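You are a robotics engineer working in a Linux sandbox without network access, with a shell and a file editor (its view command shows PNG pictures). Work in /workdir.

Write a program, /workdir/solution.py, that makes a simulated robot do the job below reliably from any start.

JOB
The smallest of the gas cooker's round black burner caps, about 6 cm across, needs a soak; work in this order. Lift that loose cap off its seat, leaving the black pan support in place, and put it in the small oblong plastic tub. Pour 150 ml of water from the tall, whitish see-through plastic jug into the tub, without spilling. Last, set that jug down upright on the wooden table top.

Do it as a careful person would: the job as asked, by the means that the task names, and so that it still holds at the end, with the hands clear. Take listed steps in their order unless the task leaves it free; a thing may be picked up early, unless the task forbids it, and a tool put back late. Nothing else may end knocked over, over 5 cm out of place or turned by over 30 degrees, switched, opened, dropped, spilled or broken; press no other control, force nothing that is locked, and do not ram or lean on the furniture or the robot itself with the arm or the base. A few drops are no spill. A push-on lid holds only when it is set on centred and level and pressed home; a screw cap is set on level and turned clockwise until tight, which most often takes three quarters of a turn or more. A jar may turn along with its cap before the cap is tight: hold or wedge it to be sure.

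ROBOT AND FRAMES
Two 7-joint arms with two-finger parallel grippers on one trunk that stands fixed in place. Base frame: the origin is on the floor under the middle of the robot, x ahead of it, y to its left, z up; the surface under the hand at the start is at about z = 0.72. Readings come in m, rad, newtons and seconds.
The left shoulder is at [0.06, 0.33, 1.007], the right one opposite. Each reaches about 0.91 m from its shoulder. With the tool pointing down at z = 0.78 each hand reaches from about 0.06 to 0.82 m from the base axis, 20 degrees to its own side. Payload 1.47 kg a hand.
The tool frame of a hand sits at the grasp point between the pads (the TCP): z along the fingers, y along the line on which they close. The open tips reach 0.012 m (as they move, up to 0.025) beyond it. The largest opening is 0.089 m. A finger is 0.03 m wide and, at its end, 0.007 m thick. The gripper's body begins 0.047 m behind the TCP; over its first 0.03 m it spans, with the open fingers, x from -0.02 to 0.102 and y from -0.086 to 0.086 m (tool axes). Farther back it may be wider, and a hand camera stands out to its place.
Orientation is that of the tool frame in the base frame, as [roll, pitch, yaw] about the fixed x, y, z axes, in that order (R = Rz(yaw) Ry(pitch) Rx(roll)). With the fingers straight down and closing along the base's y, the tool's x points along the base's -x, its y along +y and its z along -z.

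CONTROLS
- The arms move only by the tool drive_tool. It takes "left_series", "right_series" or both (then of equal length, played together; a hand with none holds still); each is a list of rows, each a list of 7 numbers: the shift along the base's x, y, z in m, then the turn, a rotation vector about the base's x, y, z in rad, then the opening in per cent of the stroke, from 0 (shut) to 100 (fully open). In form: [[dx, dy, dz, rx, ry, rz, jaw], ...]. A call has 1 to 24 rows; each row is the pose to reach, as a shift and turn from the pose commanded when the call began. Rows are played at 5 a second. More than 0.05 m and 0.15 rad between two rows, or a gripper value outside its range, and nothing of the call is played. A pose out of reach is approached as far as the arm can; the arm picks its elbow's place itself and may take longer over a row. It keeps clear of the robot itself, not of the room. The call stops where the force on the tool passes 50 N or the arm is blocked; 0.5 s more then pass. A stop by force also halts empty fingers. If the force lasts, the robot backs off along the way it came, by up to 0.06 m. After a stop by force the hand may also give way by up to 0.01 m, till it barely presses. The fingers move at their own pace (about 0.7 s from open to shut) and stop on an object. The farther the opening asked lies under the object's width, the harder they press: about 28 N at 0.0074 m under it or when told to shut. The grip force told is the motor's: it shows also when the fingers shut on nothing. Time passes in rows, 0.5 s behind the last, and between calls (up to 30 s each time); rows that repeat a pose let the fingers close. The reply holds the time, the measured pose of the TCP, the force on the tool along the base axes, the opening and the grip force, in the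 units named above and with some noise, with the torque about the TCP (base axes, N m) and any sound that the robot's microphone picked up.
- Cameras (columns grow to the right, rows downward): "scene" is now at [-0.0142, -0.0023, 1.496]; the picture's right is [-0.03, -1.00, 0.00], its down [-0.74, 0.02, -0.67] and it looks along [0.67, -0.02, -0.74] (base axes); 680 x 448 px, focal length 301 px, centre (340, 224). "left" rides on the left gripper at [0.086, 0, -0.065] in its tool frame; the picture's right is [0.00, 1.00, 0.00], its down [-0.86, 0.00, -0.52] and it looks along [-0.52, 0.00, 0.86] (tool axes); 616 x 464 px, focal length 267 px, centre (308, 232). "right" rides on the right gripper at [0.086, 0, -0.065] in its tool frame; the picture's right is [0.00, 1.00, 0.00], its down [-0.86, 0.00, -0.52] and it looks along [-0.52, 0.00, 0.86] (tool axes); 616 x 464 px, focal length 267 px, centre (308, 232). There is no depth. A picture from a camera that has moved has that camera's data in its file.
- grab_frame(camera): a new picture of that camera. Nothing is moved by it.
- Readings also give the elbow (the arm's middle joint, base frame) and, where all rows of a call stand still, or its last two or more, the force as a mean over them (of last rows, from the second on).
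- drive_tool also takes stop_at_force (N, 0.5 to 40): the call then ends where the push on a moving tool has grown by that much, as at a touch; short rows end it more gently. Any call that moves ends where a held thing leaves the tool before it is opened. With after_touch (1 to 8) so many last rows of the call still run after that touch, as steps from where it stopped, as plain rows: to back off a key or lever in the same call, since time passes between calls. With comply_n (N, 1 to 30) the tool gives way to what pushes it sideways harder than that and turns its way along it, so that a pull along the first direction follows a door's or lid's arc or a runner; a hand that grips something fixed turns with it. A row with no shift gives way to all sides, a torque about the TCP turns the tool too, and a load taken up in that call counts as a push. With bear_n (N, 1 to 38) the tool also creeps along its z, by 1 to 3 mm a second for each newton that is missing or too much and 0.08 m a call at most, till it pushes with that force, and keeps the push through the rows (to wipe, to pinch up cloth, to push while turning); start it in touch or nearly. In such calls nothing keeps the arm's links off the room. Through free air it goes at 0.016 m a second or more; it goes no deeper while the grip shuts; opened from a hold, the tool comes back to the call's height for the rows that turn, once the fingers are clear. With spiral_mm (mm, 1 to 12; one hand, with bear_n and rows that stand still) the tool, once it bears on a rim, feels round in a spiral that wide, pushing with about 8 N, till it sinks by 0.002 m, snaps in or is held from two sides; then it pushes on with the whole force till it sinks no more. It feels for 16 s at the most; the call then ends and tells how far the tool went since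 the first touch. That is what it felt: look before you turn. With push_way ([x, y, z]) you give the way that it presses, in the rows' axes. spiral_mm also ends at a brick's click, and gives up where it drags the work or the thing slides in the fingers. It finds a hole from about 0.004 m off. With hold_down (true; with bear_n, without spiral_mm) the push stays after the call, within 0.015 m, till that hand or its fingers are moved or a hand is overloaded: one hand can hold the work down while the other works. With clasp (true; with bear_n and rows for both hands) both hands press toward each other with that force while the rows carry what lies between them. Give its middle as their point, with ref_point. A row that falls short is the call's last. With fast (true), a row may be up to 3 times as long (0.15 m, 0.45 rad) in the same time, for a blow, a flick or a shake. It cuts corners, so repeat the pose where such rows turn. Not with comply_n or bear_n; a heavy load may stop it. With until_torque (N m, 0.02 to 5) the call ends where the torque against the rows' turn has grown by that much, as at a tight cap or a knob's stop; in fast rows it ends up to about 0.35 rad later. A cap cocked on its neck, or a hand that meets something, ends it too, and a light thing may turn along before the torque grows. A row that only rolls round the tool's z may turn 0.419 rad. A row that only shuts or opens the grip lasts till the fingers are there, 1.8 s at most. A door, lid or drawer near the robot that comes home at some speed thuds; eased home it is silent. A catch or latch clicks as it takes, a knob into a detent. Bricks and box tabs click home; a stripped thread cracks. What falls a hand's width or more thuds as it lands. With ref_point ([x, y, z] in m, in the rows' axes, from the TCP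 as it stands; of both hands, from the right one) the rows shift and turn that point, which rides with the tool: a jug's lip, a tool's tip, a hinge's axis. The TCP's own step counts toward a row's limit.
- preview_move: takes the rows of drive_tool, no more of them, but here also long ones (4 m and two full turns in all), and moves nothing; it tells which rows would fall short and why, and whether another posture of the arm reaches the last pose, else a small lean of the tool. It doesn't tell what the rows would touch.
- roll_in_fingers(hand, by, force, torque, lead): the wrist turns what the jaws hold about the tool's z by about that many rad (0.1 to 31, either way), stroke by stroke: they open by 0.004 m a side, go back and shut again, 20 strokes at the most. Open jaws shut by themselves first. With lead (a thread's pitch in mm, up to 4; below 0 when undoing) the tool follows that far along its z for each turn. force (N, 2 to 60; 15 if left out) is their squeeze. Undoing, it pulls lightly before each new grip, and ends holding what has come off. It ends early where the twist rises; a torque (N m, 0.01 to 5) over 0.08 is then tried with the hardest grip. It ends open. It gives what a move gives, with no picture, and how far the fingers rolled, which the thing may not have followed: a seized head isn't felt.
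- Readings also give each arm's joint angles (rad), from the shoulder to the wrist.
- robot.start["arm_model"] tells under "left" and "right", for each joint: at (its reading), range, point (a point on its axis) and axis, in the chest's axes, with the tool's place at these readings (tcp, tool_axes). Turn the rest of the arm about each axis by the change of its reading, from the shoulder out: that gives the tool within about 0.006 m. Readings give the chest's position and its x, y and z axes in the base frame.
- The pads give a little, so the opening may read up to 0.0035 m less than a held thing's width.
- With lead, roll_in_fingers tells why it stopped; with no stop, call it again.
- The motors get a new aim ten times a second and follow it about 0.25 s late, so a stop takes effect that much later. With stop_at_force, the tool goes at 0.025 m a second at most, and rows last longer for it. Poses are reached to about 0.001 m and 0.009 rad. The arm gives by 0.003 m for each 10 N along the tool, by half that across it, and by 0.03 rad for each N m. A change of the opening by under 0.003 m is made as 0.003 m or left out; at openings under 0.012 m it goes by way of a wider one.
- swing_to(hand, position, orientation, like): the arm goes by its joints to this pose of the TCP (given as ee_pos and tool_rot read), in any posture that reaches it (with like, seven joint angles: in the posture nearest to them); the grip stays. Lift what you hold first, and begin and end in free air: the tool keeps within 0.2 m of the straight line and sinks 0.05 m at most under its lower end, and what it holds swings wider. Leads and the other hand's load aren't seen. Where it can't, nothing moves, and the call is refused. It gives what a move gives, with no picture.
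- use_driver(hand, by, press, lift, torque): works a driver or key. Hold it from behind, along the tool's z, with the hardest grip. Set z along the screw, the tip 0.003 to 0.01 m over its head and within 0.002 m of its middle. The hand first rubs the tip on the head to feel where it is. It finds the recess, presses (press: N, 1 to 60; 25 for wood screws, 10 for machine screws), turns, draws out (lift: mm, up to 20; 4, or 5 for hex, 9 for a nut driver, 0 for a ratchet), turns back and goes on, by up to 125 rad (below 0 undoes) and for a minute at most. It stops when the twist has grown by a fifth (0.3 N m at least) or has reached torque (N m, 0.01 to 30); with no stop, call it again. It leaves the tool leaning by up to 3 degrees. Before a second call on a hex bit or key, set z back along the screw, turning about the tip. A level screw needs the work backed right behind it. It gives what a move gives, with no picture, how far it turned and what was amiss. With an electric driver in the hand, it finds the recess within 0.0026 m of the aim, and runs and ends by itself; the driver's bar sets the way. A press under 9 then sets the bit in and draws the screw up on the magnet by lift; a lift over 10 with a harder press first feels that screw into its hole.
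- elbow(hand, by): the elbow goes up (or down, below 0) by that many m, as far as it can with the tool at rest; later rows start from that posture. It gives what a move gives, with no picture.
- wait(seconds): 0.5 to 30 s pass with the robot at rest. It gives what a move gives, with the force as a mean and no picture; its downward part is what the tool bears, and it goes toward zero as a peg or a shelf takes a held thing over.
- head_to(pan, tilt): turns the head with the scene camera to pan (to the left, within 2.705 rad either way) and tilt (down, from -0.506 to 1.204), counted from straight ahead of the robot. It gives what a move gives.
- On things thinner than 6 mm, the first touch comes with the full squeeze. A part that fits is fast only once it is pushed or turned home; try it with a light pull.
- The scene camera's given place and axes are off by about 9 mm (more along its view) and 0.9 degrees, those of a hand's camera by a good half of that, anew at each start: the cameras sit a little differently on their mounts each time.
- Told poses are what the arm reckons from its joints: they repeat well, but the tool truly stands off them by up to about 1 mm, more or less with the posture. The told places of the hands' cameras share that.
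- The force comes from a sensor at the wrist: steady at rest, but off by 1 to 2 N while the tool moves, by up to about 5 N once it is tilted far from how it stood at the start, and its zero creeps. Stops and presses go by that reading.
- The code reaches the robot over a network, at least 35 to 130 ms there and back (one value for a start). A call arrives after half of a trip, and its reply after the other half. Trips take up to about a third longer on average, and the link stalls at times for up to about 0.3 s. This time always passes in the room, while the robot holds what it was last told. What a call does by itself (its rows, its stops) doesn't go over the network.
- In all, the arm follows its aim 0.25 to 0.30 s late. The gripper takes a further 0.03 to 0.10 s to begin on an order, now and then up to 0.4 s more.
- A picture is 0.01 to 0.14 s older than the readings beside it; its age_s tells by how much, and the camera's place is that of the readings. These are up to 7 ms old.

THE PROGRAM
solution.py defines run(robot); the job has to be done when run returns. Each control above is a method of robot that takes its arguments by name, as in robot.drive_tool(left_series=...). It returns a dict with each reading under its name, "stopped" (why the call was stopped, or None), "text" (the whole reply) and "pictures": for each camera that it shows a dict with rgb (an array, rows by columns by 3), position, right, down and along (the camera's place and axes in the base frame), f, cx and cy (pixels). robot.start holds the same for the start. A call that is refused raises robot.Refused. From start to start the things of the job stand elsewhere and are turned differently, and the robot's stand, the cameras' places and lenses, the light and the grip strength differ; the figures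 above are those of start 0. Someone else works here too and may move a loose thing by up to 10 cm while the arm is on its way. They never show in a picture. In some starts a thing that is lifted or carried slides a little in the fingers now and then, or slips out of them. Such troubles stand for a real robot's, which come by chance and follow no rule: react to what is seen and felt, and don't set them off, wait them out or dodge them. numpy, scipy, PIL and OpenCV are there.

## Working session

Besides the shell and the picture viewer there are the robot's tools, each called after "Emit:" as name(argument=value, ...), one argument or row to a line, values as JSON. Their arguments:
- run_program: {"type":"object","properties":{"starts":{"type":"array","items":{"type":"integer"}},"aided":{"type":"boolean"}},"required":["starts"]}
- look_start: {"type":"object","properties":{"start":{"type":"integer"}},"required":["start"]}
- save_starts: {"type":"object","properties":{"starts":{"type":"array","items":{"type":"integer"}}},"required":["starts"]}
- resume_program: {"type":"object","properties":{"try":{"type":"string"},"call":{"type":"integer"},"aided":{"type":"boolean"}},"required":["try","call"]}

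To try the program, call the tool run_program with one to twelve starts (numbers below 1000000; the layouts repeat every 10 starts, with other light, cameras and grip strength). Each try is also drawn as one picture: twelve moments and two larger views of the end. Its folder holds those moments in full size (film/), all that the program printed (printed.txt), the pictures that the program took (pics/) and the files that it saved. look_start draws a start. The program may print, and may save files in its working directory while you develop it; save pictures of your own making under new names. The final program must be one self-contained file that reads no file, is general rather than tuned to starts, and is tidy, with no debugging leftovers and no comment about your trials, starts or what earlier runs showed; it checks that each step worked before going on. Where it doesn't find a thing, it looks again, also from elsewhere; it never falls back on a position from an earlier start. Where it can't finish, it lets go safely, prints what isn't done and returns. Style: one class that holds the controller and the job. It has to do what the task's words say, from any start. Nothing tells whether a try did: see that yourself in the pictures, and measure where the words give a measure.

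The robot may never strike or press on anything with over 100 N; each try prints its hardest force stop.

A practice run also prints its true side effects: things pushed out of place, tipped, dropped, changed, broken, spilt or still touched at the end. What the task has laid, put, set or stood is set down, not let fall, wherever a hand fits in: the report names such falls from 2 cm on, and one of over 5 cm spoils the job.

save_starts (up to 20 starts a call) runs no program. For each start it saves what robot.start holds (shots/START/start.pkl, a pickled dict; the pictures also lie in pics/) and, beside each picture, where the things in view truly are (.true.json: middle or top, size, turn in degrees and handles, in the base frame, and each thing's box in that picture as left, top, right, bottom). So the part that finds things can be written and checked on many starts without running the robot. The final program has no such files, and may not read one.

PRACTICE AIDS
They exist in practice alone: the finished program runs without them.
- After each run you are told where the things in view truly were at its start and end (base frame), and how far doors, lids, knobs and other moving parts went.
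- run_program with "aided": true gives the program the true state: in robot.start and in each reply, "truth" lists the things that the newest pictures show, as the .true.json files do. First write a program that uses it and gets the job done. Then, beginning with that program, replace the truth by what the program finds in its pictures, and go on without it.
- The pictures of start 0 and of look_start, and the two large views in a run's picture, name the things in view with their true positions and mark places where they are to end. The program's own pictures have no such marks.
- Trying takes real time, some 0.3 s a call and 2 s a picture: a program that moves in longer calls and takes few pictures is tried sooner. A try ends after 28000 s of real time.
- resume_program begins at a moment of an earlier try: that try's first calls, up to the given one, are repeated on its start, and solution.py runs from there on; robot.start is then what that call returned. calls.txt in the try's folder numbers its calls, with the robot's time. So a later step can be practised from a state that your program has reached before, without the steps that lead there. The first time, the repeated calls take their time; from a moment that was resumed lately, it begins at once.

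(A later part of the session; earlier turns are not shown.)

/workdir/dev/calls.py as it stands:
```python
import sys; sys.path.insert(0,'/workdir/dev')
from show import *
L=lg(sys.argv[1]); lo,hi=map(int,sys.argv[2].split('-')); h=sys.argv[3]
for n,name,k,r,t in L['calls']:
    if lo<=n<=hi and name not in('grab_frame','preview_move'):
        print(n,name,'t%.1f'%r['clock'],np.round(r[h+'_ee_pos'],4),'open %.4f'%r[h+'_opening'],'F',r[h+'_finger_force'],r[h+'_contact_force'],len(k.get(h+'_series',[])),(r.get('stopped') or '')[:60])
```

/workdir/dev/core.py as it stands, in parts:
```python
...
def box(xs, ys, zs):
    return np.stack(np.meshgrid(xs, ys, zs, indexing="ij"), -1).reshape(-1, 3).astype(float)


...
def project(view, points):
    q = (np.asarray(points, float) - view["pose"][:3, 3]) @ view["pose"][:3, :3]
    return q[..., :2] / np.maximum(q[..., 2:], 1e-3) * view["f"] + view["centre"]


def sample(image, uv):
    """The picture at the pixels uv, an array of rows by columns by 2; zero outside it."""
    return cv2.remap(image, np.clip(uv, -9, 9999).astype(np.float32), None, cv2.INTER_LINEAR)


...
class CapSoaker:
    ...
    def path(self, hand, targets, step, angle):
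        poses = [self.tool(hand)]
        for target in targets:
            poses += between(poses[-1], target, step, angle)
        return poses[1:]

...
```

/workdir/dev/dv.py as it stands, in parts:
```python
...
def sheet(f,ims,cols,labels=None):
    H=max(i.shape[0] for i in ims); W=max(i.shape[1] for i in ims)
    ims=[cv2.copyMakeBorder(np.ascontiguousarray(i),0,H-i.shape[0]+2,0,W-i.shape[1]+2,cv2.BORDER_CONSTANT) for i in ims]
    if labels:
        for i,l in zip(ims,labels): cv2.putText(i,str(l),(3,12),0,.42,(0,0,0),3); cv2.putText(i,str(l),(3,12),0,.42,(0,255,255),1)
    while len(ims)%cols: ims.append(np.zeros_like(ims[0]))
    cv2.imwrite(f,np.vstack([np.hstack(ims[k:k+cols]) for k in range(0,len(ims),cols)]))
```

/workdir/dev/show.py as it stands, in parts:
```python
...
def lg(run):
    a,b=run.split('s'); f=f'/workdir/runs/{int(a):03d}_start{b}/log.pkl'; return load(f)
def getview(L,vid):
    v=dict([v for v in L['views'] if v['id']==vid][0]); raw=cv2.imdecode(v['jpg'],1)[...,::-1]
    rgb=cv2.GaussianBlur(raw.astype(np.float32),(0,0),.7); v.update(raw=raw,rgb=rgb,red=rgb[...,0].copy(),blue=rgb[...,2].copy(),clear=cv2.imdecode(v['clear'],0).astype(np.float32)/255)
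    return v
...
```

Emit:
run_program(
  starts=[2,3,5,0,1,4,6,7,8,9],
  aided=true,
)

```text
start 2: the program ran to its end; ended at 127 s after 109 calls; force stops 0; side effects: small burner cap was let fall 4 cm into its place; picture: runs/010_start2/film.png
truly, at the start (base frame, m): small burner cap middle [0.701, -0.012, 0.83], turned 180.0 degrees; clear plastic tub middle [0.447, 0.44, 0.741], turned -34.0 degrees; plastic jug middle [0.62, 0.127, 0.937], turned -4.0 degrees; back right ring knob middle [0.567, 0.05, 0.767], turned to 0.0 degrees (shut 0.0, open 160.0); front right ring knob middle [0.567, -0.06, 0.767], turned to 0.0 degrees (shut 0.0, open 160.0); back left ring knob middle [0.567, 0.185, 0.767], turned to 0.0 degrees (shut 0.0, open 160.0); large burner cap middle [0.708, 0.251, 0.83], turned 180.0 degrees; front left ring knob middle [0.567, 0.295, 0.767], turned to 0.0 degrees (shut 0.0, open 160.0)
truly, at the end (base frame, m): small burner cap middle [0.671, -0.068, 0.811], turned 163.0 degrees; clear plastic tub middle [0.447, 0.44, 0.741], turned -34.0 degrees; plastic jug middle [0.62, 0.127, 0.937], turned -4.0 degrees; oven mitt middle [0.655, -0.577, 0.954]; front left ring knob middle [0.567, 0.295, 0.767], turned to 0.0 degrees (shut 0.0, open 160.0); bowl of boiled managu middle [0.655, 0.55, 0.76], turned 180.0 degrees; milk jug middle [0.565, 0.735, 0.77], turned -80.0 degrees; right table drawer middle [0.434, 0.58, 0.616], slid to -0.0 (shut 0.0, open 0.32); back left ring knob middle [0.567, 0.185, 0.767], turned to 0.0 degrees (shut 0.0, open 160.0); front right ring knob middle [0.567, -0.06, 0.767], turned to 0.0 degrees (shut 0.0, open 160.0)
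truly, parts that move: back right ring knob turns from 0 (shut) to 160 (open) degrees: 0 at the start, 0 to 0 on the way, 0 at the end; front right ring knob turns from 0 (shut) to 160 (open) degrees: 0 at the start, 0 to 0 on the way, 0 at the end; back left ring knob turns from 0 (shut) to 160 (open) degrees: 0 at the start, 0 to 0 on the way, 0 at the end; front left ring knob turns from 0 (shut) to 160 (open) degrees: 0 at the start, 0 to 0 on the way, 0 at the end; right table drawer slides from 0 (shut) to 320 (open) mm: -0 at the start, -0 to -0 on the way, -0 at the end
-1.14 -1.66  2.05  0.34  1.58 -1.7 ] R[ 0.06  0.56  0.4   1.43 -0.23  1.19  1.28]
[  62.7] ! cap_into_tub RuntimeError('the hand camera does not show the cap') L[ 0.95 -1.14 -1.66  2.05  0.34  1.58 -1.7 ] R[ 0.06  0.56  0.4   1.43 -0.23  1.19  1.28]
Trouble in putting the cap in the tub: the hand camera does not show the cap
[  74.3] ! take_cap RuntimeError('the hand camera does not show the cap') L[ 0.95 -1.14 -1.66  2.05  0.34  1.58 -1.7 ] R[ 0.06  0.57  0.4   1.41 -0.23  1.21  1.28]
[  74.3] ! cap_into_tub RuntimeError('the hand camera does not show the cap') L[ 0.95 -1.14 -1.66  2.05  0.34  1.58 -1.7 ] R[ 0.06  0.57  0.4   1.41 -0.23  1.21  1.28]
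Trouble in putting the cap in the tub: the hand camera does not show the cap
[  85.8] ! take_cap RuntimeError('the hand camera does not show the cap') L[ 0.95 -1.14 -1.66  2.05  0.34  1.58 -1.7 ] R[ 0.06  0.56  0.41  1.42 -0.22  1.21  1.28]
[  85.8] ! cap_into_tub RuntimeError('the hand camera does not show the cap') L[ 0.95 -1.14 -1.66  2.05  0.34  1.58 -1.7 ] R[ 0.06  0.56  0.41  1.42 -0.22  1.21  1.28]
Trouble in putting the cap in the tub: the hand camera does not show the cap
[  97.5] ! take_cap RuntimeError('the hand camera does not show the cap') L[ 0.95 -1.14 -1.66  2.05  0.34  1.58 -1.7 ] R[ 0.06  0.56  0.41  1.42 -0.23  1.2   1.29]
[  97.5] ! cap_into_tub RuntimeError('the hand camera does not show the cap') L[ 0.95 -1.14 -1.66  2.05  0.34  1.58 -1.7 ] R[ 0.06  0.56  0.41  1.42 -0.23  1.2   1.29]
Trouble in putting the cap in the tub: the hand camera does not show the cap
[ 109.2] ! take_cap RuntimeError('the hand camera does not show the cap') L[ 0.95 -1.14 -1.66  2.05  0.34  1.58 -1.7 ] R[ 0.06  0.56  0.41  1.42 -0.23  1.2   1.28]
[ 109.2] ! cap_into_tub RuntimeError('the hand camera does not show the cap') L[ 0.95 -1.14 -1.66  2.05  0.34  1.58 -1.7 ] R[ 0.06  0.56  0.41  1.42 -0.23  1.2   1.28]
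Trouble in putting the cap in the tub: the hand camera does not show the cap
[ 120.8] ! take_cap RuntimeError('the hand camera does not show the cap') L[ 0.95 -1.14 -1.66  2.05  0.34  1.58 -1.7 ] R[ 0.06  0.56  0.41  1.43 -0.22  1.2   1.28]
[ 120.8] ! cap_into_tub RuntimeError('the hand camera does not show the cap') L[ 0.95 -1.14 -1.66  2.05  0.34  1.58 -1.7 ] R[ 0.06  0.56  0.41  1.43 -0.22  1.2   1.28]
Trouble in putting the cap in the tub: the hand camera does not show the cap
Not done: putting the cap in the tub; pouring 150 ml into the tub; standing the jug on the table.
[ 127.2] END real 195 s cpu 4

start 3: the program ran to its end; ended at 159 s after 120 calls; force stops 0; side effects: none; picture: runs/010_start3/film.png
truly, at the start (base frame, m): small burner cap middle [0.701, -0.062, 0.83], turned 180.0 degrees; clear plastic tub middle [0.366, 0.089, 0.741], turned -56.0 degrees; plastic jug middle [0.62, 0.077, 0.937], turned -4.0 degrees; front right ring knob middle [0.567, -0.11, 0.767], turned to 0.0 degrees (shut 0.0, open 160.0); back right ring knob middle [0.567, 0.0, 0.767], turned to 0.0 degrees (shut 0.0, open 160.0); back left ring knob middle [0.567, 0.135, 0.767], turned to 0.0 degrees (shut 0.0, open 160.0); front left ring knob middle [0.567, 0.245, 0.767], turned to 0.0 degrees (shut 0.0, open 160.0)
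truly, at the end (base frame, m): clear plastic tub middle [0.366, 0.089, 0.741], turned -56.0 degrees; plastic jug middle [0.463, 0.251, 0.826], turned 1.0 degrees; milk jug middle [0.565, 0.685, 0.77], turned -80.0 degrees; bowl of boiled managu middle [0.655, 0.5, 0.76], turned 180.0 degrees; oven mitt middle [0.655, -0.627, 0.954]; front left ring knob middle [0.567, 0.245, 0.767], turned to 0.0 degrees (shut 0.0, open 160.0); front right ring knob middle [0.567, -0.11, 0.767], turned to 0.0 degrees (shut 0.0, open 160.0); right table drawer middle [0.434, 0.53, 0.616], slid to -0.0 (shut 0.0, open 0.32)
truly, parts that move: front right ring knob turns from 0 (shut) to 160 (open) degrees: 0 at the start, 0 to 0 on the way, 0 at the end; back right ring knob turns from 0 (shut) to 160 (open) degrees: 0 at the start, 0 to 0 on the way, 0 at the end; back left ring knob turns from 0 (shut) to 160 (open) degrees: 0 at the start, 0 to 0 on the way, 0 at the end; front left ring knob turns from 0 (shut) to 160 (open) degrees: 0 at the start, 0 to 0 on the way, 0 at the end; right table drawer slides from 0 (shut) to 320 (open) mm: -0 at the start, -0 to -0 on the way, -0 at the end
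[  80.6] < take_jug  END volume 363.2262996941896 opening 0.0156
[  90.7] < read_water  volume 380.6 tare 166.8 poured 0.0 crest 0.00
[ 107.0] < read_water  volume 247.3 tare 118.6 poured 133.2 crest -0.19
[ 117.9] < read_water  volume 237.6 tare 150.7 poured 142.9 crest -0.21
[ 129.2] < read_water  volume 233.0 tare 141.2 poured 147.6 crest -0.25
[ 151.6] END set-down weight 416.4 volume 233.0
Done: the cap soaks in 148 ml and the jug stands on the table.
[ 158.5] END real 422 s cpu 6

start 5: the program ran to its end; ended at 0 s after 0 calls; force stops 0; side effects: none; picture: runs/010_start5/film.png
truly, at the start (base frame, m): small burner cap middle [0.701, -0.062, 0.83], turned 180.0 degrees; clear plastic tub middle [0.273, -0.133, 0.741], turned -26.0 degrees; plastic jug middle [0.62, 0.077, 0.937], turned -4.0 degrees; back left ring knob middle [0.567, 0.135, 0.767], turned to 0.0 degrees (shut 0.0, open 160.0); back right ring knob middle [0.567, 0.0, 0.767], turned to 0.0 degrees (shut 0.0, open 160.0); front left ring knob middle [0.567, 0.245, 0.767], turned to 0.0 degrees (shut 0.0, open 160.0); front right ring knob middle [0.567, -0.11, 0.767], turned to 0.0 degrees (shut 0.0, open 160.0); large burner cap middle [0.708, 0.201, 0.83], turned 180.0 degrees
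truly, at the end (base frame, m): small burner cap middle [0.701, -0.062, 0.83], turned 180.0 degrees; clear plastic tub middle [0.273, -0.133, 0.741], turned -26.0 degrees; plastic jug middle [0.62, 0.077, 0.937], turned -4.0 degrees; back left ring knob middle [0.567, 0.135, 0.767], turned to 0.0 degrees (shut 0.0, open 160.0); back right ring knob middle [0.567, 0.0, 0.767], turned to 0.0 degrees (shut 0.0, open 160.0); front left ring knob middle [0.567, 0.245, 0.767], turned to 0.0 degrees (shut 0.0, open 160.0); front right ring knob middle [0.567, -0.11, 0.767], turned to 0.0 degrees (shut 0.0, open 160.0); large burner cap middle [0.708, 0.201, 0.83], turned 180.0 degrees
truly, parts that move: back left ring knob turns from 0 (shut) to 160 (open) degrees: 0 at the start, 0 to 0 on the way, 0 at the end; back right ring knob turns from 0 (shut) to 160 (open) degrees: 0 at the start, 0 to 0 on the way, 0 at the end; front left ring knob turns from 0 (shut) to 160 (open) degrees: 0 at the start, 0 to 0 on the way, 0 at the end; front right ring knob turns from 0 (shut) to 160 (open) degrees: 0 at the start, 0 to 0 on the way, 0 at the end
Traceback (most recent call last):
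  File "solution.py", line 1199, in run
    _main(me)
    ~~~~~^^^^
  File "solution.py", line 1239, in _main
    me.attempt("survey", me.survey)
    ~~~~~~~~~~^^^^^^^^^^^^^^^^^^^^^
  File "solution.py", line 385, in attempt
    step()
    ~~~~^^
  File "solution.py", line 1164, in g
    _LOG.setdefault("snaps", []).append((s.robot.n, name, _pk.dumps({a_: b_ for a_, b_ in s.__dict__.items() if a_ not in ("robot", "state", "troubles", "brightest", "room_map")})))
                                                          ~~~~~~~~~^^^^^^^^^^^^^^^^^^^^^^^^^^^^^^^^^^^^^^^^^^^^^^^^^^^^^^^^^^^^^^^^^^^^^^^^^^^^^^^^^^^^^^^^^^^^^^^^^^^^^^^^^^^^^^^^
AttributeError: Can't get local object '_main.<locals>.move'

[   0.0] END real 0 s cpu 0

start 0: the program ran to its end; ended at 0 s after 0 calls; force stops 0; side effects: none; picture: runs/010_start0/film.png
truly, at the start (base frame, m): small burner cap middle [0.701, -0.112, 0.83], turned 180.0 degrees; clear plastic tub middle [0.382, 0.004, 0.741], turned 163.0 degrees; plastic jug middle [0.62, 0.027, 0.937], turned -4.0 degrees; back left ring knob middle [0.567, 0.085, 0.767], turned to 0.0 degrees (shut 0.0, open 160.0); front left ring knob middle [0.567, 0.195, 0.767], turned to 0.0 degrees (shut 0.0, open 160.0); back right ring knob middle [0.567, -0.05, 0.767], turned to 0.0 degrees (shut 0.0, open 160.0); large burner cap middle [0.708, 0.151, 0.83], turned 180.0 degrees; front right ring knob middle [0.567, -0.16, 0.767], turned to 0.0 degrees (shut 0.0, open 160.0)
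truly, at the end (base frame, m): small burner cap middle [0.701, -0.112, 0.83], turned 180.0 degrees; clear plastic tub middle [0.382, 0.004, 0.741], turned 163.0 degrees; plastic jug middle [0.62, 0.027, 0.937], turned -4.0 degrees; back left ring knob middle [0.567, 0.085, 0.767], turned to 0.0 degrees (shut 0.0, open 160.0); front left ring knob middle [0.567, 0.195, 0.767], turned to 0.0 degrees (shut 0.0, open 160.0); back right ring knob middle [0.567, -0.05, 0.767], turned to 0.0 degrees (shut 0.0, open 160.0); large burner cap middle [0.708, 0.151, 0.83], turned 180.0 degrees; front right ring knob middle [0.567, -0.16, 0.767], turned to 0.0 degrees (shut 0.0, open 160.0)
truly, parts that move: back left ring knob turns from 0 (shut) to 160 (open) degrees: 0 at the start, 0 to 0 on the way, 0 at the end; front left ring knob turns from 0 (shut) to 160 (open) degrees: 0 at the start, 0 to 0 on the way, 0 at the end; back right ring knob turns from 0 (shut) to 160 (open) degrees: 0 at the start, 0 to 0 on the way, 0 at the end; front right ring knob turns from 0 (shut) to 160 (open) degrees: 0 at the start, 0 to 0 on the way, 0 at the end
Traceback (most recent call last):
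  File "solution.py", line 1199, in run
    _main(me)
    ~~~~~^^^^
  File "solution.py", line 1239, in _main
    me.attempt("survey", me.survey)
    ~~~~~~~~~~^^^^^^^^^^^^^^^^^^^^^
  File "solution.py", line 385, in attempt
    step()
    ~~~~^^
  File "solution.py", line 1164, in g
    _LOG.setdefault("snaps", []).append((s.robot.n, name, _pk.dumps({a_: b_ for a_, b_ in s.__dict__.items() if a_ not in ("robot", "state", "troubles", "brightest", "room_map")})))
                                                          ~~~~~~~~~^^^^^^^^^^^^^^^^^^^^^^^^^^^^^^^^^^^^^^^^^^^^^^^^^^^^^^^^^^^^^^^^^^^^^^^^^^^^^^^^^^^^^^^^^^^^^^^^^^^^^^^^^^^^^^^^
AttributeError: Can't get local object '_main.<locals>.move'

[   0.0] END real 0 s cpu 0

start 1: the program ran to its end; ended at 0 s after 0 calls; force stops 0; side effects: none; picture: runs/010_start1/film.png
truly, at the start (base frame, m): small burner cap middle [0.701, -0.062, 0.83], turned 180.0 degrees; clear plastic tub middle [0.285, 0.04, 0.741], turned -142.0 degrees; plastic jug middle [0.62, 0.077, 0.937], turned -4.0 degrees; back left ring knob middle [0.567, 0.135, 0.767], turned to 0.0 degrees (shut 0.0, open 160.0); front left ring knob middle [0.567, 0.245, 0.767], turned to 0.0 degrees (shut 0.0, open 160.0); back right ring knob middle [0.567, 0.0, 0.767], turned to 0.0 degrees (shut 0.0, open 160.0); front right ring knob middle [0.567, -0.11, 0.767], turned to 0.0 degrees (shut 0.0, open 160.0); large burner cap middle [0.708, 0.201, 0.83], turned 180.0 degrees
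truly, at the end (base frame, m): small burner cap middle [0.701, -0.062, 0.83], turned 180.0 degrees; clear plastic tub middle [0.285, 0.04, 0.741], turned -142.0 degrees; plastic jug middle [0.62, 0.077, 0.937], turned -4.0 degrees; back left ring knob middle [0.567, 0.135, 0.767], turned to 0.0 degrees (shut 0.0, open 160.0); front left ring knob middle [0.567, 0.245, 0.767], turned to 0.0 degrees (shut 0.0, open 160.0); back right ring knob middle [0.567, 0.0, 0.767], turned to 0.0 degrees (shut 0.0, open 160.0); front right ring knob middle [0.567, -0.11, 0.767], turned to 0.0 degrees (shut 0.0, open 160.0); large burner cap middle [0.708, 0.201, 0.83], turned 180.0 degrees
truly, parts that move: back left ring knob turns from 0 (shut) to 160 (open) degrees: 0 at the start, 0 to 0 on the way, 0 at the end; front left ring knob turns from 0 (shut) to 160 (open) degrees: 0 at the start, 0 to 0 on the way, 0 at the end; back right ring knob turns from 0 (shut) to 160 (open) degrees: 0 at the start, 0 to 0 on the way, 0 at the end; front right ring knob turns from 0 (shut) to 160 (open) degrees: 0 at the start, 0 to 0 on the way, 0 at the end
Traceback (most recent call last):
  File "solution.py", line 1199, in run
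    _main(me)
    ~~~~~^^^^
  File "solution.py", line 1239, in _main
    me.attempt("survey", me.survey)
    ~~~~~~~~~~^^^^^^^^^^^^^^^^^^^^^
  File "solution.py", line 385, in attempt
    step()
    ~~~~^^
  File "solution.py", line 1164, in g
    _LOG.setdefault("snaps", []).append((s.robot.n, name, _pk.dumps({a_: b_ for a_, b_ in s.__dict__.items() if a_ not in ("robot", "state", "troubles", "brightest", "room_map")})))
                                                          ~~~~~~~~~^^^^^^^^^^^^^^^^^^^^^^^^^^^^^^^^^^^^^^^^^^^^^^^^^^^^^^^^^^^^^^^^^^^^^^^^^^^^^^^^^^^^^^^^^^^^^^^^^^^^^^^^^^^^^^^^
AttributeError: Can't get local object '_main.<locals>.move'

[   0.0] END real 0 s cpu 0

start 4: the program ran to its end; ended at 0 s after 0 calls; force stops 0; side effects: none; picture: runs/010_start4/film.png
truly, at the start (base frame, m): small burner cap middle [0.701, -0.062, 0.83], turned 180.0 degrees; clear plastic tub middle [0.468, 0.169, 0.741], turned 161.0 degrees; plastic jug middle [0.62, 0.077, 0.937], turned -4.0 degrees; oven mitt middle [0.655, -0.627, 0.954]; front left ring knob middle [0.567, 0.245, 0.767], turned to 0.0 degrees (shut 0.0, open 160.0); purple basin middle [0.724, -0.803, 0.993], turned 180.0 degrees; back left ring knob middle [0.567, 0.135, 0.767], turned to 0.0 degrees (shut 0.0, open 160.0)
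truly, at the end (base frame, m): small burner cap middle [0.701, -0.062, 0.83], turned 180.0 degrees; clear plastic tub middle [0.468, 0.169, 0.741], turned 161.0 degrees; plastic jug middle [0.62, 0.077, 0.937], turned -4.0 degrees; oven mitt middle [0.655, -0.627, 0.954]; front left ring knob middle [0.567, 0.245, 0.767], turned to 0.0 degrees (shut 0.0, open 160.0); purple basin middle [0.724, -0.803, 0.993], turned 180.0 degrees; back left ring knob middle [0.567, 0.135, 0.767], turned to 0.0 degrees (shut 0.0, open 160.0)
truly, parts that move: front left ring knob turns from 0 (shut) to 160 (open) degrees: 0 at the start, 0 to 0 on the way, 0 at the end; back left ring knob turns from 0 (shut) to 160 (open) degrees: 0 at the start, 0 to 0 on the way, 0 at the end
Traceback (most recent call last):
  File "solution.py", line 1199, in run
    _main(me)
    ~~~~~^^^^
  File "solution.py", line 1239, in _main
    me.attempt("survey", me.survey)
    ~~~~~~~~~~^^^^^^^^^^^^^^^^^^^^^
  File "solution.py", line 385, in attempt
    step()
    ~~~~^^
  File "solution.py", line 1164, in g
    _LOG.setdefault("snaps", []).append((s.robot.n, name, _pk.dumps({a_: b_ for a_, b_ in s.__dict__.items() if a_ not in ("robot", "state", "troubles", "brightest", "room_map")})))
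                                                          ~~~~~~~~~^^^^^^^^^^^^^^^^^^^^^^^^^^^^^^^^^^^^^^^^^^^^^^^^^^^^^^^^^^^^^^^^^^^^^^^^^^^^^^^^^^^^^^^^^^^^^^^^^^^^^^^^^^^^^^^^
AttributeError: Can't get local object '_main.<locals>.move'

[   0.0] END real 0 s cpu 0

start 6: the program ran to its end; ended at 0 s after 0 calls; force stops 0; side effects: none; picture: runs/010_start6/film.png
truly, at the start (base frame, m): small burner cap middle [0.751, -0.062, 0.83], turned 180.0 degrees; clear plastic tub middle [0.494, 0.083, 0.741], turned 45.0 degrees; plastic jug middle [0.67, 0.077, 0.937], turned -4.0 degrees; front right ring knob middle [0.617, -0.11, 0.767], turned to 0.0 degrees (shut 0.0, open 160.0)
truly, at the end (base frame, m): small burner cap middle [0.751, -0.062, 0.83], turned 180.0 degrees; clear plastic tub middle [0.494, 0.083, 0.741], turned 45.0 degrees; plastic jug middle [0.67, 0.077, 0.937], turned -4.0 degrees; front right ring knob middle [0.617, -0.11, 0.767], turned to 0.0 degrees (shut 0.0, open 160.0)
truly, parts that move: front right ring knob turns from 0 (shut) to 160 (open) degrees: 0 at the start, 0 to 0 on the way, 0 at the end
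Traceback (most recent call last):
  File "solution.py", line 1199, in run
    _main(me)
    ~~~~~^^^^
  File "solution.py", line 1239, in _main
    me.attempt("survey", me.survey)
    ~~~~~~~~~~^^^^^^^^^^^^^^^^^^^^^
  File "solution.py", line 385, in attempt
    step()
    ~~~~^^
  File "solution.py", line 1164, in g
    _LOG.setdefault("snaps", []).append((s.robot.n, name, _pk.dumps({a_: b_ for a_, b_ in s.__dict__.items() if a_ not in ("robot", "state", "troubles", "brightest", "room_map")})))
                                                          ~~~~~~~~~^^^^^^^^^^^^^^^^^^^^^^^^^^^^^^^^^^^^^^^^^^^^^^^^^^^^^^^^^^^^^^^^^^^^^^^^^^^^^^^^^^^^^^^^^^^^^^^^^^^^^^^^^^^^^^^^
AttributeError: Can't get local object '_main.<locals>.move'

[   0.0] END real 0 s cpu 0

start 7: the program ran to its end; ended at 0 s after 0 calls; force stops 0; side effects: none; picture: runs/010_start7/film.png
truly, at the start (base frame, m): small burner cap middle [0.701, -0.112, 0.83], turned 180.0 degrees; clear plastic tub middle [0.477, 0.024, 0.741], turned -122.0 degrees; plastic jug middle [0.62, 0.027, 0.937], turned -4.0 degrees; front left ring knob middle [0.567, 0.195, 0.767], turned to 0.0 degrees (shut 0.0, open 160.0); back left ring knob middle [0.567, 0.085, 0.767], turned to 0.0 degrees (shut 0.0, open 160.0); large burner cap middle [0.708, 0.151, 0.83], turned 180.0 degrees; back right ring knob middle [0.567, -0.05, 0.767], turned to 0.0 degrees (shut 0.0, open 160.0)
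truly, at the end (base frame, m): small burner cap middle [0.701, -0.112, 0.83], turned 180.0 degrees; clear plastic tub middle [0.477, 0.024, 0.741], turned -122.0 degrees; plastic jug middle [0.62, 0.027, 0.937], turned -4.0 degrees; front left ring knob middle [0.567, 0.195, 0.767], turned to 0.0 degrees (shut 0.0, open 160.0); back left ring knob middle [0.567, 0.085, 0.767], turned to 0.0 degrees (shut 0.0, open 160.0); large burner cap middle [0.708, 0.151, 0.83], turned 180.0 degrees; back right ring knob middle [0.567, -0.05, 0.767], turned to 0.0 degrees (shut 0.0, open 160.0)
truly, parts that move: front left ring knob turns from 0 (shut) to 160 (open) degrees: 0 at the start, 0 to 0 on the way, 0 at the end; back left ring knob turns from 0 (shut) to 160 (open) degrees: 0 at the start, 0 to 0 on the way, 0 at the end; back right ring knob turns from 0 (shut) to 160 (open) degrees: 0 at the start, 0 to 0 on the way, 0 at the end
Traceback (most recent call last):
  File "solution.py", line 1199, in run
    _main(me)
    ~~~~~^^^^
  File "solution.py", line 1239, in _main
    me.attempt("survey", me.survey)
    ~~~~~~~~~~^^^^^^^^^^^^^^^^^^^^^
  File "solution.py", line 385, in attempt
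    step()
    ~~~~^^
  File "solution.py", line 1164, in g
    _LOG.setdefault("snaps", []).append((s.robot.n, name, _pk.dumps({a_: b_ for a_, b_ in s.__dict__.items() if a_ not in ("robot", "state", "troubles", "brightest", "room_map")})))
                                                          ~~~~~~~~~^^^^^^^^^^^^^^^^^^^^^^^^^^^^^^^^^^^^^^^^^^^^^^^^^^^^^^^^^^^^^^^^^^^^^^^^^^^^^^^^^^^^^^^^^^^^^^^^^^^^^^^^^^^^^^^^
AttributeError: Can't get local object '_main.<locals>.move'

[   0.0] END real 0 s cpu 0

start 8: the program ran to its end; ended at 0 s after 0 calls; force stops 0; side effects: none; picture: runs/010_start8/film.png
truly, at the start (base frame, m): small burner cap middle [0.701, -0.062, 0.83], turned 180.0 degrees; clear plastic tub middle [0.378, -0.048, 0.741], turned 116.0 degrees; plastic jug middle [0.62, 0.077, 0.937], turned -4.0 degrees; back left ring knob middle [0.567, 0.135, 0.767], turned to 0.0 degrees (shut 0.0, open 160.0); front left ring knob middle [0.567, 0.245, 0.767], turned to 0.0 degrees (shut 0.0, open 160.0); large burner cap middle [0.708, 0.201, 0.83], turned 180.0 degrees; back right ring knob middle [0.567, 0.0, 0.767], turned to 0.0 degrees (shut 0.0, open 160.0); front right ring knob middle [0.567, -0.11, 0.767], turned to 0.0 degrees (shut 0.0, open 160.0)
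truly, at the end (base frame, m): small burner cap middle [0.701, -0.062, 0.83], turned 180.0 degrees; clear plastic tub middle [0.378, -0.048, 0.741], turned 116.0 degrees; plastic jug middle [0.62, 0.077, 0.937], turned -4.0 degrees; back left ring knob middle [0.567, 0.135, 0.767], turned to 0.0 degrees (shut 0.0, open 160.0); front left ring knob middle [0.567, 0.245, 0.767], turned to 0.0 degrees (shut 0.0, open 160.0); large burner cap middle [0.708, 0.201, 0.83], turned 180.0 degrees; back right ring knob middle [0.567, 0.0, 0.767], turned to 0.0 degrees (shut 0.0, open 160.0); front right ring knob middle [0.567, -0.11, 0.767], turned to 0.0 degrees (shut 0.0, open 160.0)
truly, parts that move: back left ring knob turns from 0 (shut) to 160 (open) degrees: 0 at the start, 0 to 0 on the way, 0 at the end; front left ring knob turns from 0 (shut) to 160 (open) degrees: 0 at the start, 0 to 0 on the way, 0 at the end; back right ring knob turns from 0 (shut) to 160 (open) degrees: 0 at the start, 0 to 0 on the way, 0 at the end; front right ring knob turns from 0 (shut) to 160 (open) degrees: 0 at the start, 0 to 0 on the way, 0 at the end
Traceback (most recent call last):
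  File "solution.py", line 1199, in run
    _main(me)
    ~~~~~^^^^
  File "solution.py", line 1239, in _main
    me.attempt("survey", me.survey)
    ~~~~~~~~~~^^^^^^^^^^^^^^^^^^^^^
  File "solution.py", line 385, in attempt
    step()
    ~~~~^^
  File "solution.py", line 1164, in g
    _LOG.setdefault("snaps", []).append((s.robot.n, name, _pk.dumps({a_: b_ for a_, b_ in s.__dict__.items() if a_ not in ("robot", "state", "troubles", "brightest", "room_map")})))
                                                          ~~~~~~~~~^^^^^^^^^^^^^^^^^^^^^^^^^^^^^^^^^^^^^^^^^^^^^^^^^^^^^^^^^^^^^^^^^^^^^^^^^^^^^^^^^^^^^^^^^^^^^^^^^^^^^^^^^^^^^^^^
AttributeError: Can't get local object '_main.<locals>.move'

[   0.0] END real 0 s cpu 0

start 9: the program ran to its end; ended at 0 s after 0 calls; force stops 0; side effects: none; picture: runs/010_start9/film.png
truly, at the start (base frame, m): small burner cap middle [0.701, -0.112, 0.83], turned 180.0 degrees; clear plastic tub middle [0.493, 0.039, 0.741], turned 177.0 degrees; plastic jug middle [0.62, 0.027, 0.937], turned -4.0 degrees; back left ring knob middle [0.567, 0.085, 0.767], turned to 0.0 degrees (shut 0.0, open 160.0); front left ring knob middle [0.567, 0.195, 0.767], turned to 0.0 degrees (shut 0.0, open 160.0); front right ring knob middle [0.567, -0.16, 0.767], turned to 0.0 degrees (shut 0.0, open 160.0); back right ring knob middle [0.567, -0.05, 0.767], turned to 0.0 degrees (shut 0.0, open 160.0); large burner cap middle [0.708, 0.151, 0.83], turned 180.0 degrees
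truly, at the end (base frame, m): small burner cap middle [0.701, -0.112, 0.83], turned 180.0 degrees; clear plastic tub middle [0.493, 0.039, 0.741], turned 177.0 degrees; plastic jug middle [0.62, 0.027, 0.937], turned -4.0 degrees; back left ring knob middle [0.567, 0.085, 0.767], turned to 0.0 degrees (shut 0.0, open 160.0); front left ring knob middle [0.567, 0.195, 0.767], turned to 0.0 degrees (shut 0.0, open 160.0); front right ring knob middle [0.567, -0.16, 0.767], turned to 0.0 degrees (shut 0.0, open 160.0); back right ring knob middle [0.567, -0.05, 0.767], turned to 0.0 degrees (shut 0.0, open 160.0); large burner cap middle [0.708, 0.151, 0.83], turned 180.0 degrees
truly, parts that move: back left ring knob turns from 0 (shut) to 160 (open) degrees: 0 at the start, 0 to 0 on the way, 0 at the end; front left ring knob turns from 0 (shut) to 160 (open) degrees: 0 at the start, 0 to 0 on the way, 0 at the end; front right ring knob turns from 0 (shut) to 160 (open) degrees: 0 at the start, 0 to 0 on the way, 0 at the end; back right ring knob turns from 0 (shut) to 160 (open) degrees: 0 at the start, 0 to 0 on the way, 0 at the end
Traceback (most recent call last):
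  File "solution.py", line 1199, in run
    _main(me)
    ~~~~~^^^^
  File "solution.py", line 1239, in _main
    me.attempt("survey", me.survey)
    ~~~~~~~~~~^^^^^^^^^^^^^^^^^^^^^
  File "solution.py", line 385, in attempt
    step()
    ~~~~^^
  File "solution.py", line 1164, in g
    _LOG.setdefault("snaps", []).append((s.robot.n, name, _pk.dumps({a_: b_ for a_, b_ in s.__dict__.items() if a_ not in ("robot", "state", "troubles", "brightest", "room_map")})))
                                                          ~~~~~~~~~^^^^^^^^^^^^^^^^^^^^^^^^^^^^^^^^^^^^^^^^^^^^^^^^^^^^^^^^^^^^^^^^^^^^^^^^^^^^^^^^^^^^^^^^^^^^^^^^^^^^^^^^^^^^^^^^
AttributeError: Can't get local object '_main.<locals>.move'

[   0.0] END real 0 s cpu 0
```

```bash
cd /workdir && cut -c1-210 runs/010_start2/dev.txt | sed -n 22,75p; python3 dev/calls.py 10s2 24-32 right; python3 dev/show.py dev/m.png 2 1.2 10s2:33-42
```

```text
[  19.7]    search tub (0.4515 0.4421 0.7196 y145.6 t-0.0) score 0.94
[  19.7]    search tub (0.4515 0.4354 0.7196 y145.6 t-0.0) score 0.67
[  19.7]    fit tub ['14_scene', '15_right'] (0.4484 0.4387 0.7194 y145.3 t0.0) share 0.82
[  19.7]    fit tub ['14_scene', '15_right'] (0.4482 0.4384 0.7194 y145.3 t0.0) share 0.83
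[  19.7]    fit tub ['14_scene', '15_right'] (0.4482 0.4384 0.7194 y145.3 t-0.0) share 0.83
[  19.7] < find_tub True (0.4482 0.4388 0.7196 y145.6 t-0.0) cap [ 0.701 -0.012  0.83 ] y180.0 t0 tub [0.447 0.44  0.741] y-34.0 t0 jug [0.62  0.127 0.937] y-4.0 t0
[  19.7] > cap_in_tub call 15
[  19.7]    search cap (0.4822 0.4288 0.7226 y145.6 t-0.0) score 0.22
[  19.7] < cap_in_tub False 
[  19.7]    sight cap 17_scene (0.7018 -0.0184 0.8250 y-3.6 t-0.0)
[  19.7] > take_cap call 17 (0.7018 -0.0184 0.8250 y-0.0 t-0.0)
[  19.7] > clear_jug_from call 17
[  19.7]    sight jug 18_scene (0.6381 0.1220 0.8310 y-1.0 t-0.0)
[  19.7] < clear_jug_from  
[  19.7] > roll_toward call 18 right (0.7018 -0.0184 0.8900 y135.0 t-179.4)
[  22.9] < roll_toward  L[ 0.95 -1.14 -1.67  2.05  0.34  1.58 -1.7 ] R[-0.14 -0.62  0.04  2.41  0.02  1.35  0.66]
[  27.1]    search cap (0.7018 -0.0117 0.8250 y-0.0 t-0.0) score 0.85
[  27.1]    fit cap ['21_right'] (0.7014 -0.0119 0.8258 y-0.0 t-0.0) share 0.98
[  27.1]    fit cap ['21_right'] (0.7014 -0.0118 0.8258 y-0.0 t-0.0) share 0.98
[  28.6]    search cap (0.7014 -0.0135 0.8258 y-0.0 t-0.0) score 0.69
[  28.6]    fit cap ['23_right'] (0.7016 -0.0123 0.8257 y-0.0 t-0.1) share 0.67
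[  28.6]    fit cap ['23_right'] (0.7016 -0.0123 0.8258 y-0.0 t-0.1) share 0.67
[  29.9] > feel call 24 right (0.7011 -0.0126 0.8383 y138.6 t-179.1)
[  32.5] < feel False 
[  37.1] STOPPED 29 drive_tool stopped in row 5 (right hand): the held thing left the tool; the commanded pose is now the measured one [2.5, -0.8, 0.8] [-0.4, 0.1, 0.1]
[  38.9] ! take_cap RuntimeError('the right arm was stopped: stopped in row 5 (right hand): the held thing left the tool; the commanded pose is now the measured one') L[ 0.95 -1.14 -1.66  2.05  0.34  1.58 -1.7 
[  38.9] ! cap_into_tub RuntimeError('the right arm was stopped: stopped in row 5 (right hand): the held thing left the tool; the commanded pose is now the measured one') L[ 0.95 -1.14 -1.66  2.05  0.34  1.58 -
[  38.9] > cap_into_tub call 29
[  38.9] > park call 29 right
[  45.7] < park  L[ 0.95 -1.14 -1.66  2.05  0.34  1.58 -1.7 ] R[-0.31 -0.62  0.16  2.41  0.1   1.35  1.37]
[  45.7] > park call 32 left
[  45.7] < park  L[ 0.95 -1.14 -1.66  2.05  0.34  1.58 -1.7 ] R[-0.31 -0.62  0.16  2.41  0.1   1.35  1.37]
[  45.7] > find_tub call 32
[  45.7]    search tub (0.4515 0.4421 0.7196 y145.6 t-0.0) score 0.94
[  45.7]    search tub (0.4515 0.4388 0.7196 y145.6 t-0.0) score 0.67
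[  45.7]    fit tub ['33_scene', '34_right'] (0.4486 0.4389 0.7194 y145.3 t0.0) share 0.79
[  45.7]    fit tub ['33_scene', '34_right'] (0.4486 0.4388 0.7194 y145.4 t0.0) share 0.79
[  45.7]    fit tub ['33_scene', '34_right'] (0.4486 0.4388 0.7194 y145.3 t-0.0) share 0.80
[  45.7] < find_tub True (0.4482 0.4388 0.7196 y145.6 t-0.0) cap [ 0.671 -0.068  0.811] y163.0 t0 tub [0.447 0.44  0.741] y-34.0 t0 jug [0.62  0.127 0.937] y-4.0 t0
[  45.7] > cap_in_tub call 34
[  45.7]    search cap (0.4822 0.4288 0.7226 y145.6 t-0.0) score 0.23
[  45.7] < cap_in_tub False 
[  45.7]    sight cap 36_scene (0.6517 -0.0725 0.8250 y-0.2 t0.0)
[  45.7] > take_cap call 36 (0.6517 -0.0725 0.8250 y-0.0 t-0.0)
[  45.7] > clear_jug_from call 36
[  45.7]    sight jug 37_scene (0.6382 0.1220 0.8310 y0.2 t-0.0)
[  45.7] < clear_jug_from  
[  45.7] > roll_toward call 37 right (0.6517 -0.0725 0.8900 y135.0 t-180.0)
[  47.7] < roll_toward  L[ 0.95 -1.14 -1.66  2.05  0.34  1.58 -1.7 ] R[-0.13 -0.61  0.02  2.41  0.02  1.35  0.67]
[  51.2]    search cap (0.6767 -0.0825 0.8250 y-0.0 t-0.0) score 0.66
[  51.2]    fit cap ['40_right'] (0.6532 -0.0738 0.8229 y0.0 t-0.0) share 0.19
[  51.2]    fit cap ['40_right'] (0.6761 -0.0808 0.8222 y-0.0 t0.1) share 0.47
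[  51.2] ! take_cap RuntimeError('the hand camera does not show the cap') L[ 0.95 -1.14 -1.66  2.05  0.34  1.58 -1.7 ] R[ 0.06  0.56  0.4   1.43 -0.22  1.2   1.28]
[  51.2] ! cap_into_tub RuntimeError('the hand camera does not show the cap') L[ 0.95 -1.14 -1.66  2.05  0.34  1.58 -1.7 ] R[ 0.06  0.56  0.4   1.43 -0.22  1.2   1.28]
24 drive_tool t29.9 [ 0.7017 -0.0121  0.8566] open 0.0821 F 0.0 [-0.4, 0.0, -0.2] 3 
25 drive_tool t32.5 [ 0.7013 -0.0125  0.8381] open 0.0821 F 0.0 [-0.1, 0.1, -0.1] 10 
26 drive_tool t34.3 [ 0.7004 -0.0124  0.8384] open 0.0635 F 28.5 [-0.5, -0.1, -0.6] 1 
27 drive_tool t35.9 [ 0.7006 -0.0127  0.8506] open 0.0635 F 28.1 [-0.2, 0.2, -0.5] 5 
28 drive_tool t37.1 [ 0.7003 -0.0128  0.8789] open 0.0635 F 27.7 [-0.5, 0.4, -0.8] 3 
29 drive_tool t38.9 [ 0.6147 -0.0586  0.8796] open 0.0000 F 22.5 [-0.4, 0.1, 0.1] 13 stopped in row 5 (right hand): the held thing left the tool;
30 drive_tool t42.7 [ 0.3599 -0.3603  1.0302] open 0.0000 F 22.8 [-0.1, 0.3, -0.5] 16 
31 drive_tool t44.1 [ 0.3601 -0.3601  1.0301] open 0.0887 F 0.0 [-0.1, 0.2, -0.5] 1 
32 swing_to t45.7 [ 0.3601 -0.3603  1.0297] open 0.0887 F 0.1 [-0.6, 0.3, 0.0] 0 
```

View /workdir/dev/m.png

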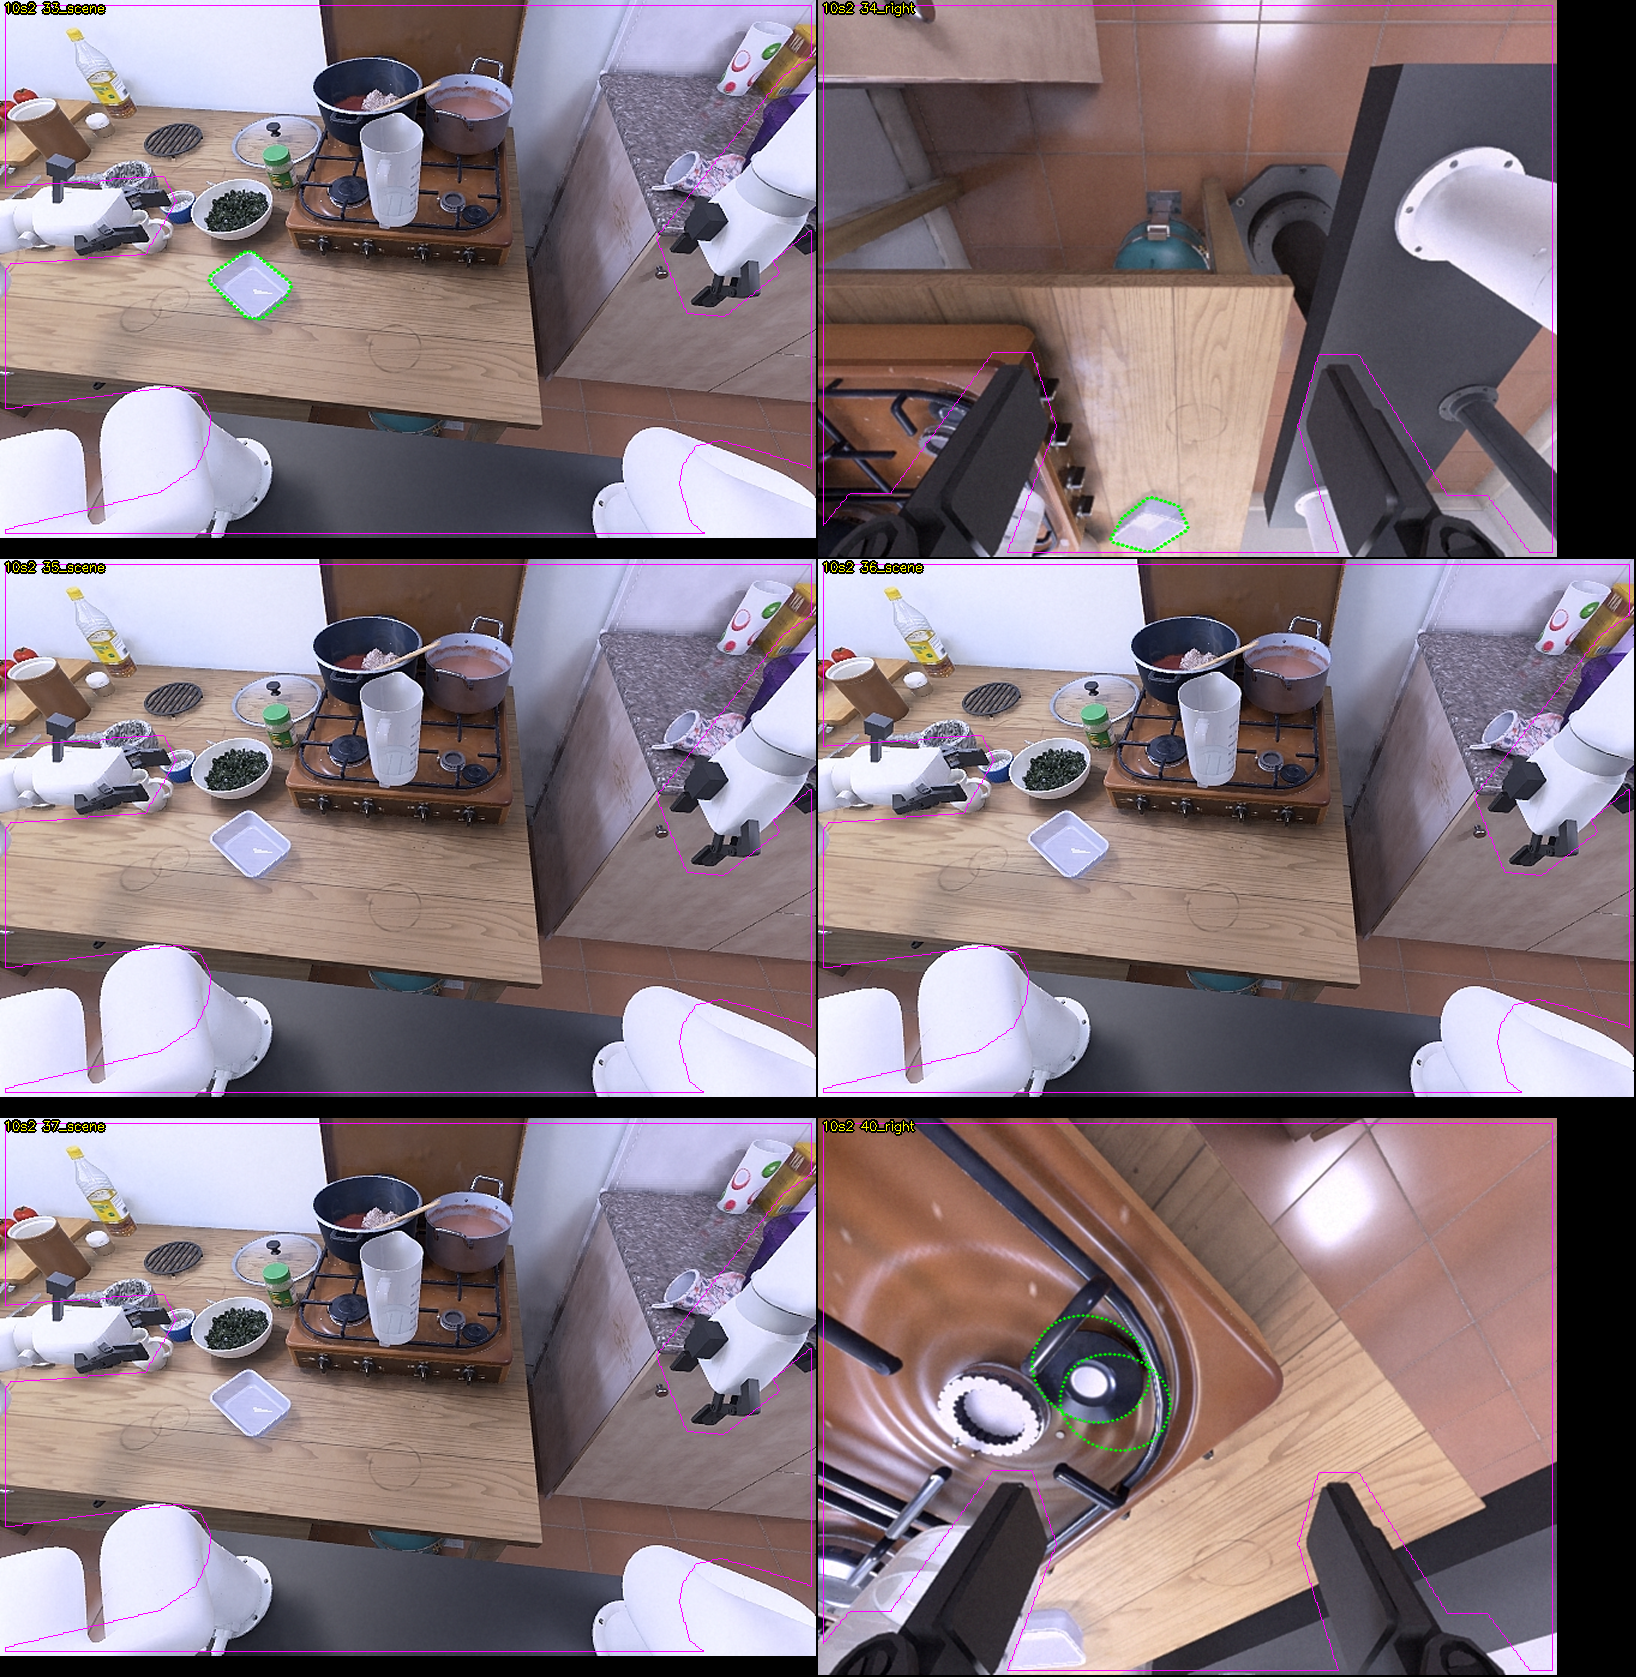

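```bash
cd /workdir && cat > dev/rect.py <<'EOF'
import sys; sys.path.insert(0,'/workdir/dev')
from show import *
def rect(v,c,z,half=0.14,px=0.0005):
    a=np.arange(half,-half,-px); P=box(c[0]+a,c[1]+a,[z]).reshape(len(a),len(a),3)
    im=sample(np.ascontiguousarray(v['raw'][...,::-1]),project(v,P))
    for k in range(-int(half/0.02),int(half/0.02)+1):
        p=int(round((half-k*0.02)/px))
        for j in range(-int(half/0.02),int(half/0.02)+1):
            cv2.circle(im,(p,int(round((half-j*0.02)/px))),1+(k==0 or j==0),(0,255,255),-1)
    return im
if __name__=='__main__':
    ims=[];labs=[]
    for run,vid,c in (('10s2','40_right',(0.701,-0.012)),('10s2','21_right',(0.701,-0.012))):
        v=getview(lg(run),vid)
        for z in (0.808,0.828): ims.append(rect(v,c,z)); labs.append(f'{vid} z{z}')
    sheet('dev/m.png',ims,2,labs)
EOF
python3 dev/rect.py
```

```text
(no output)
```

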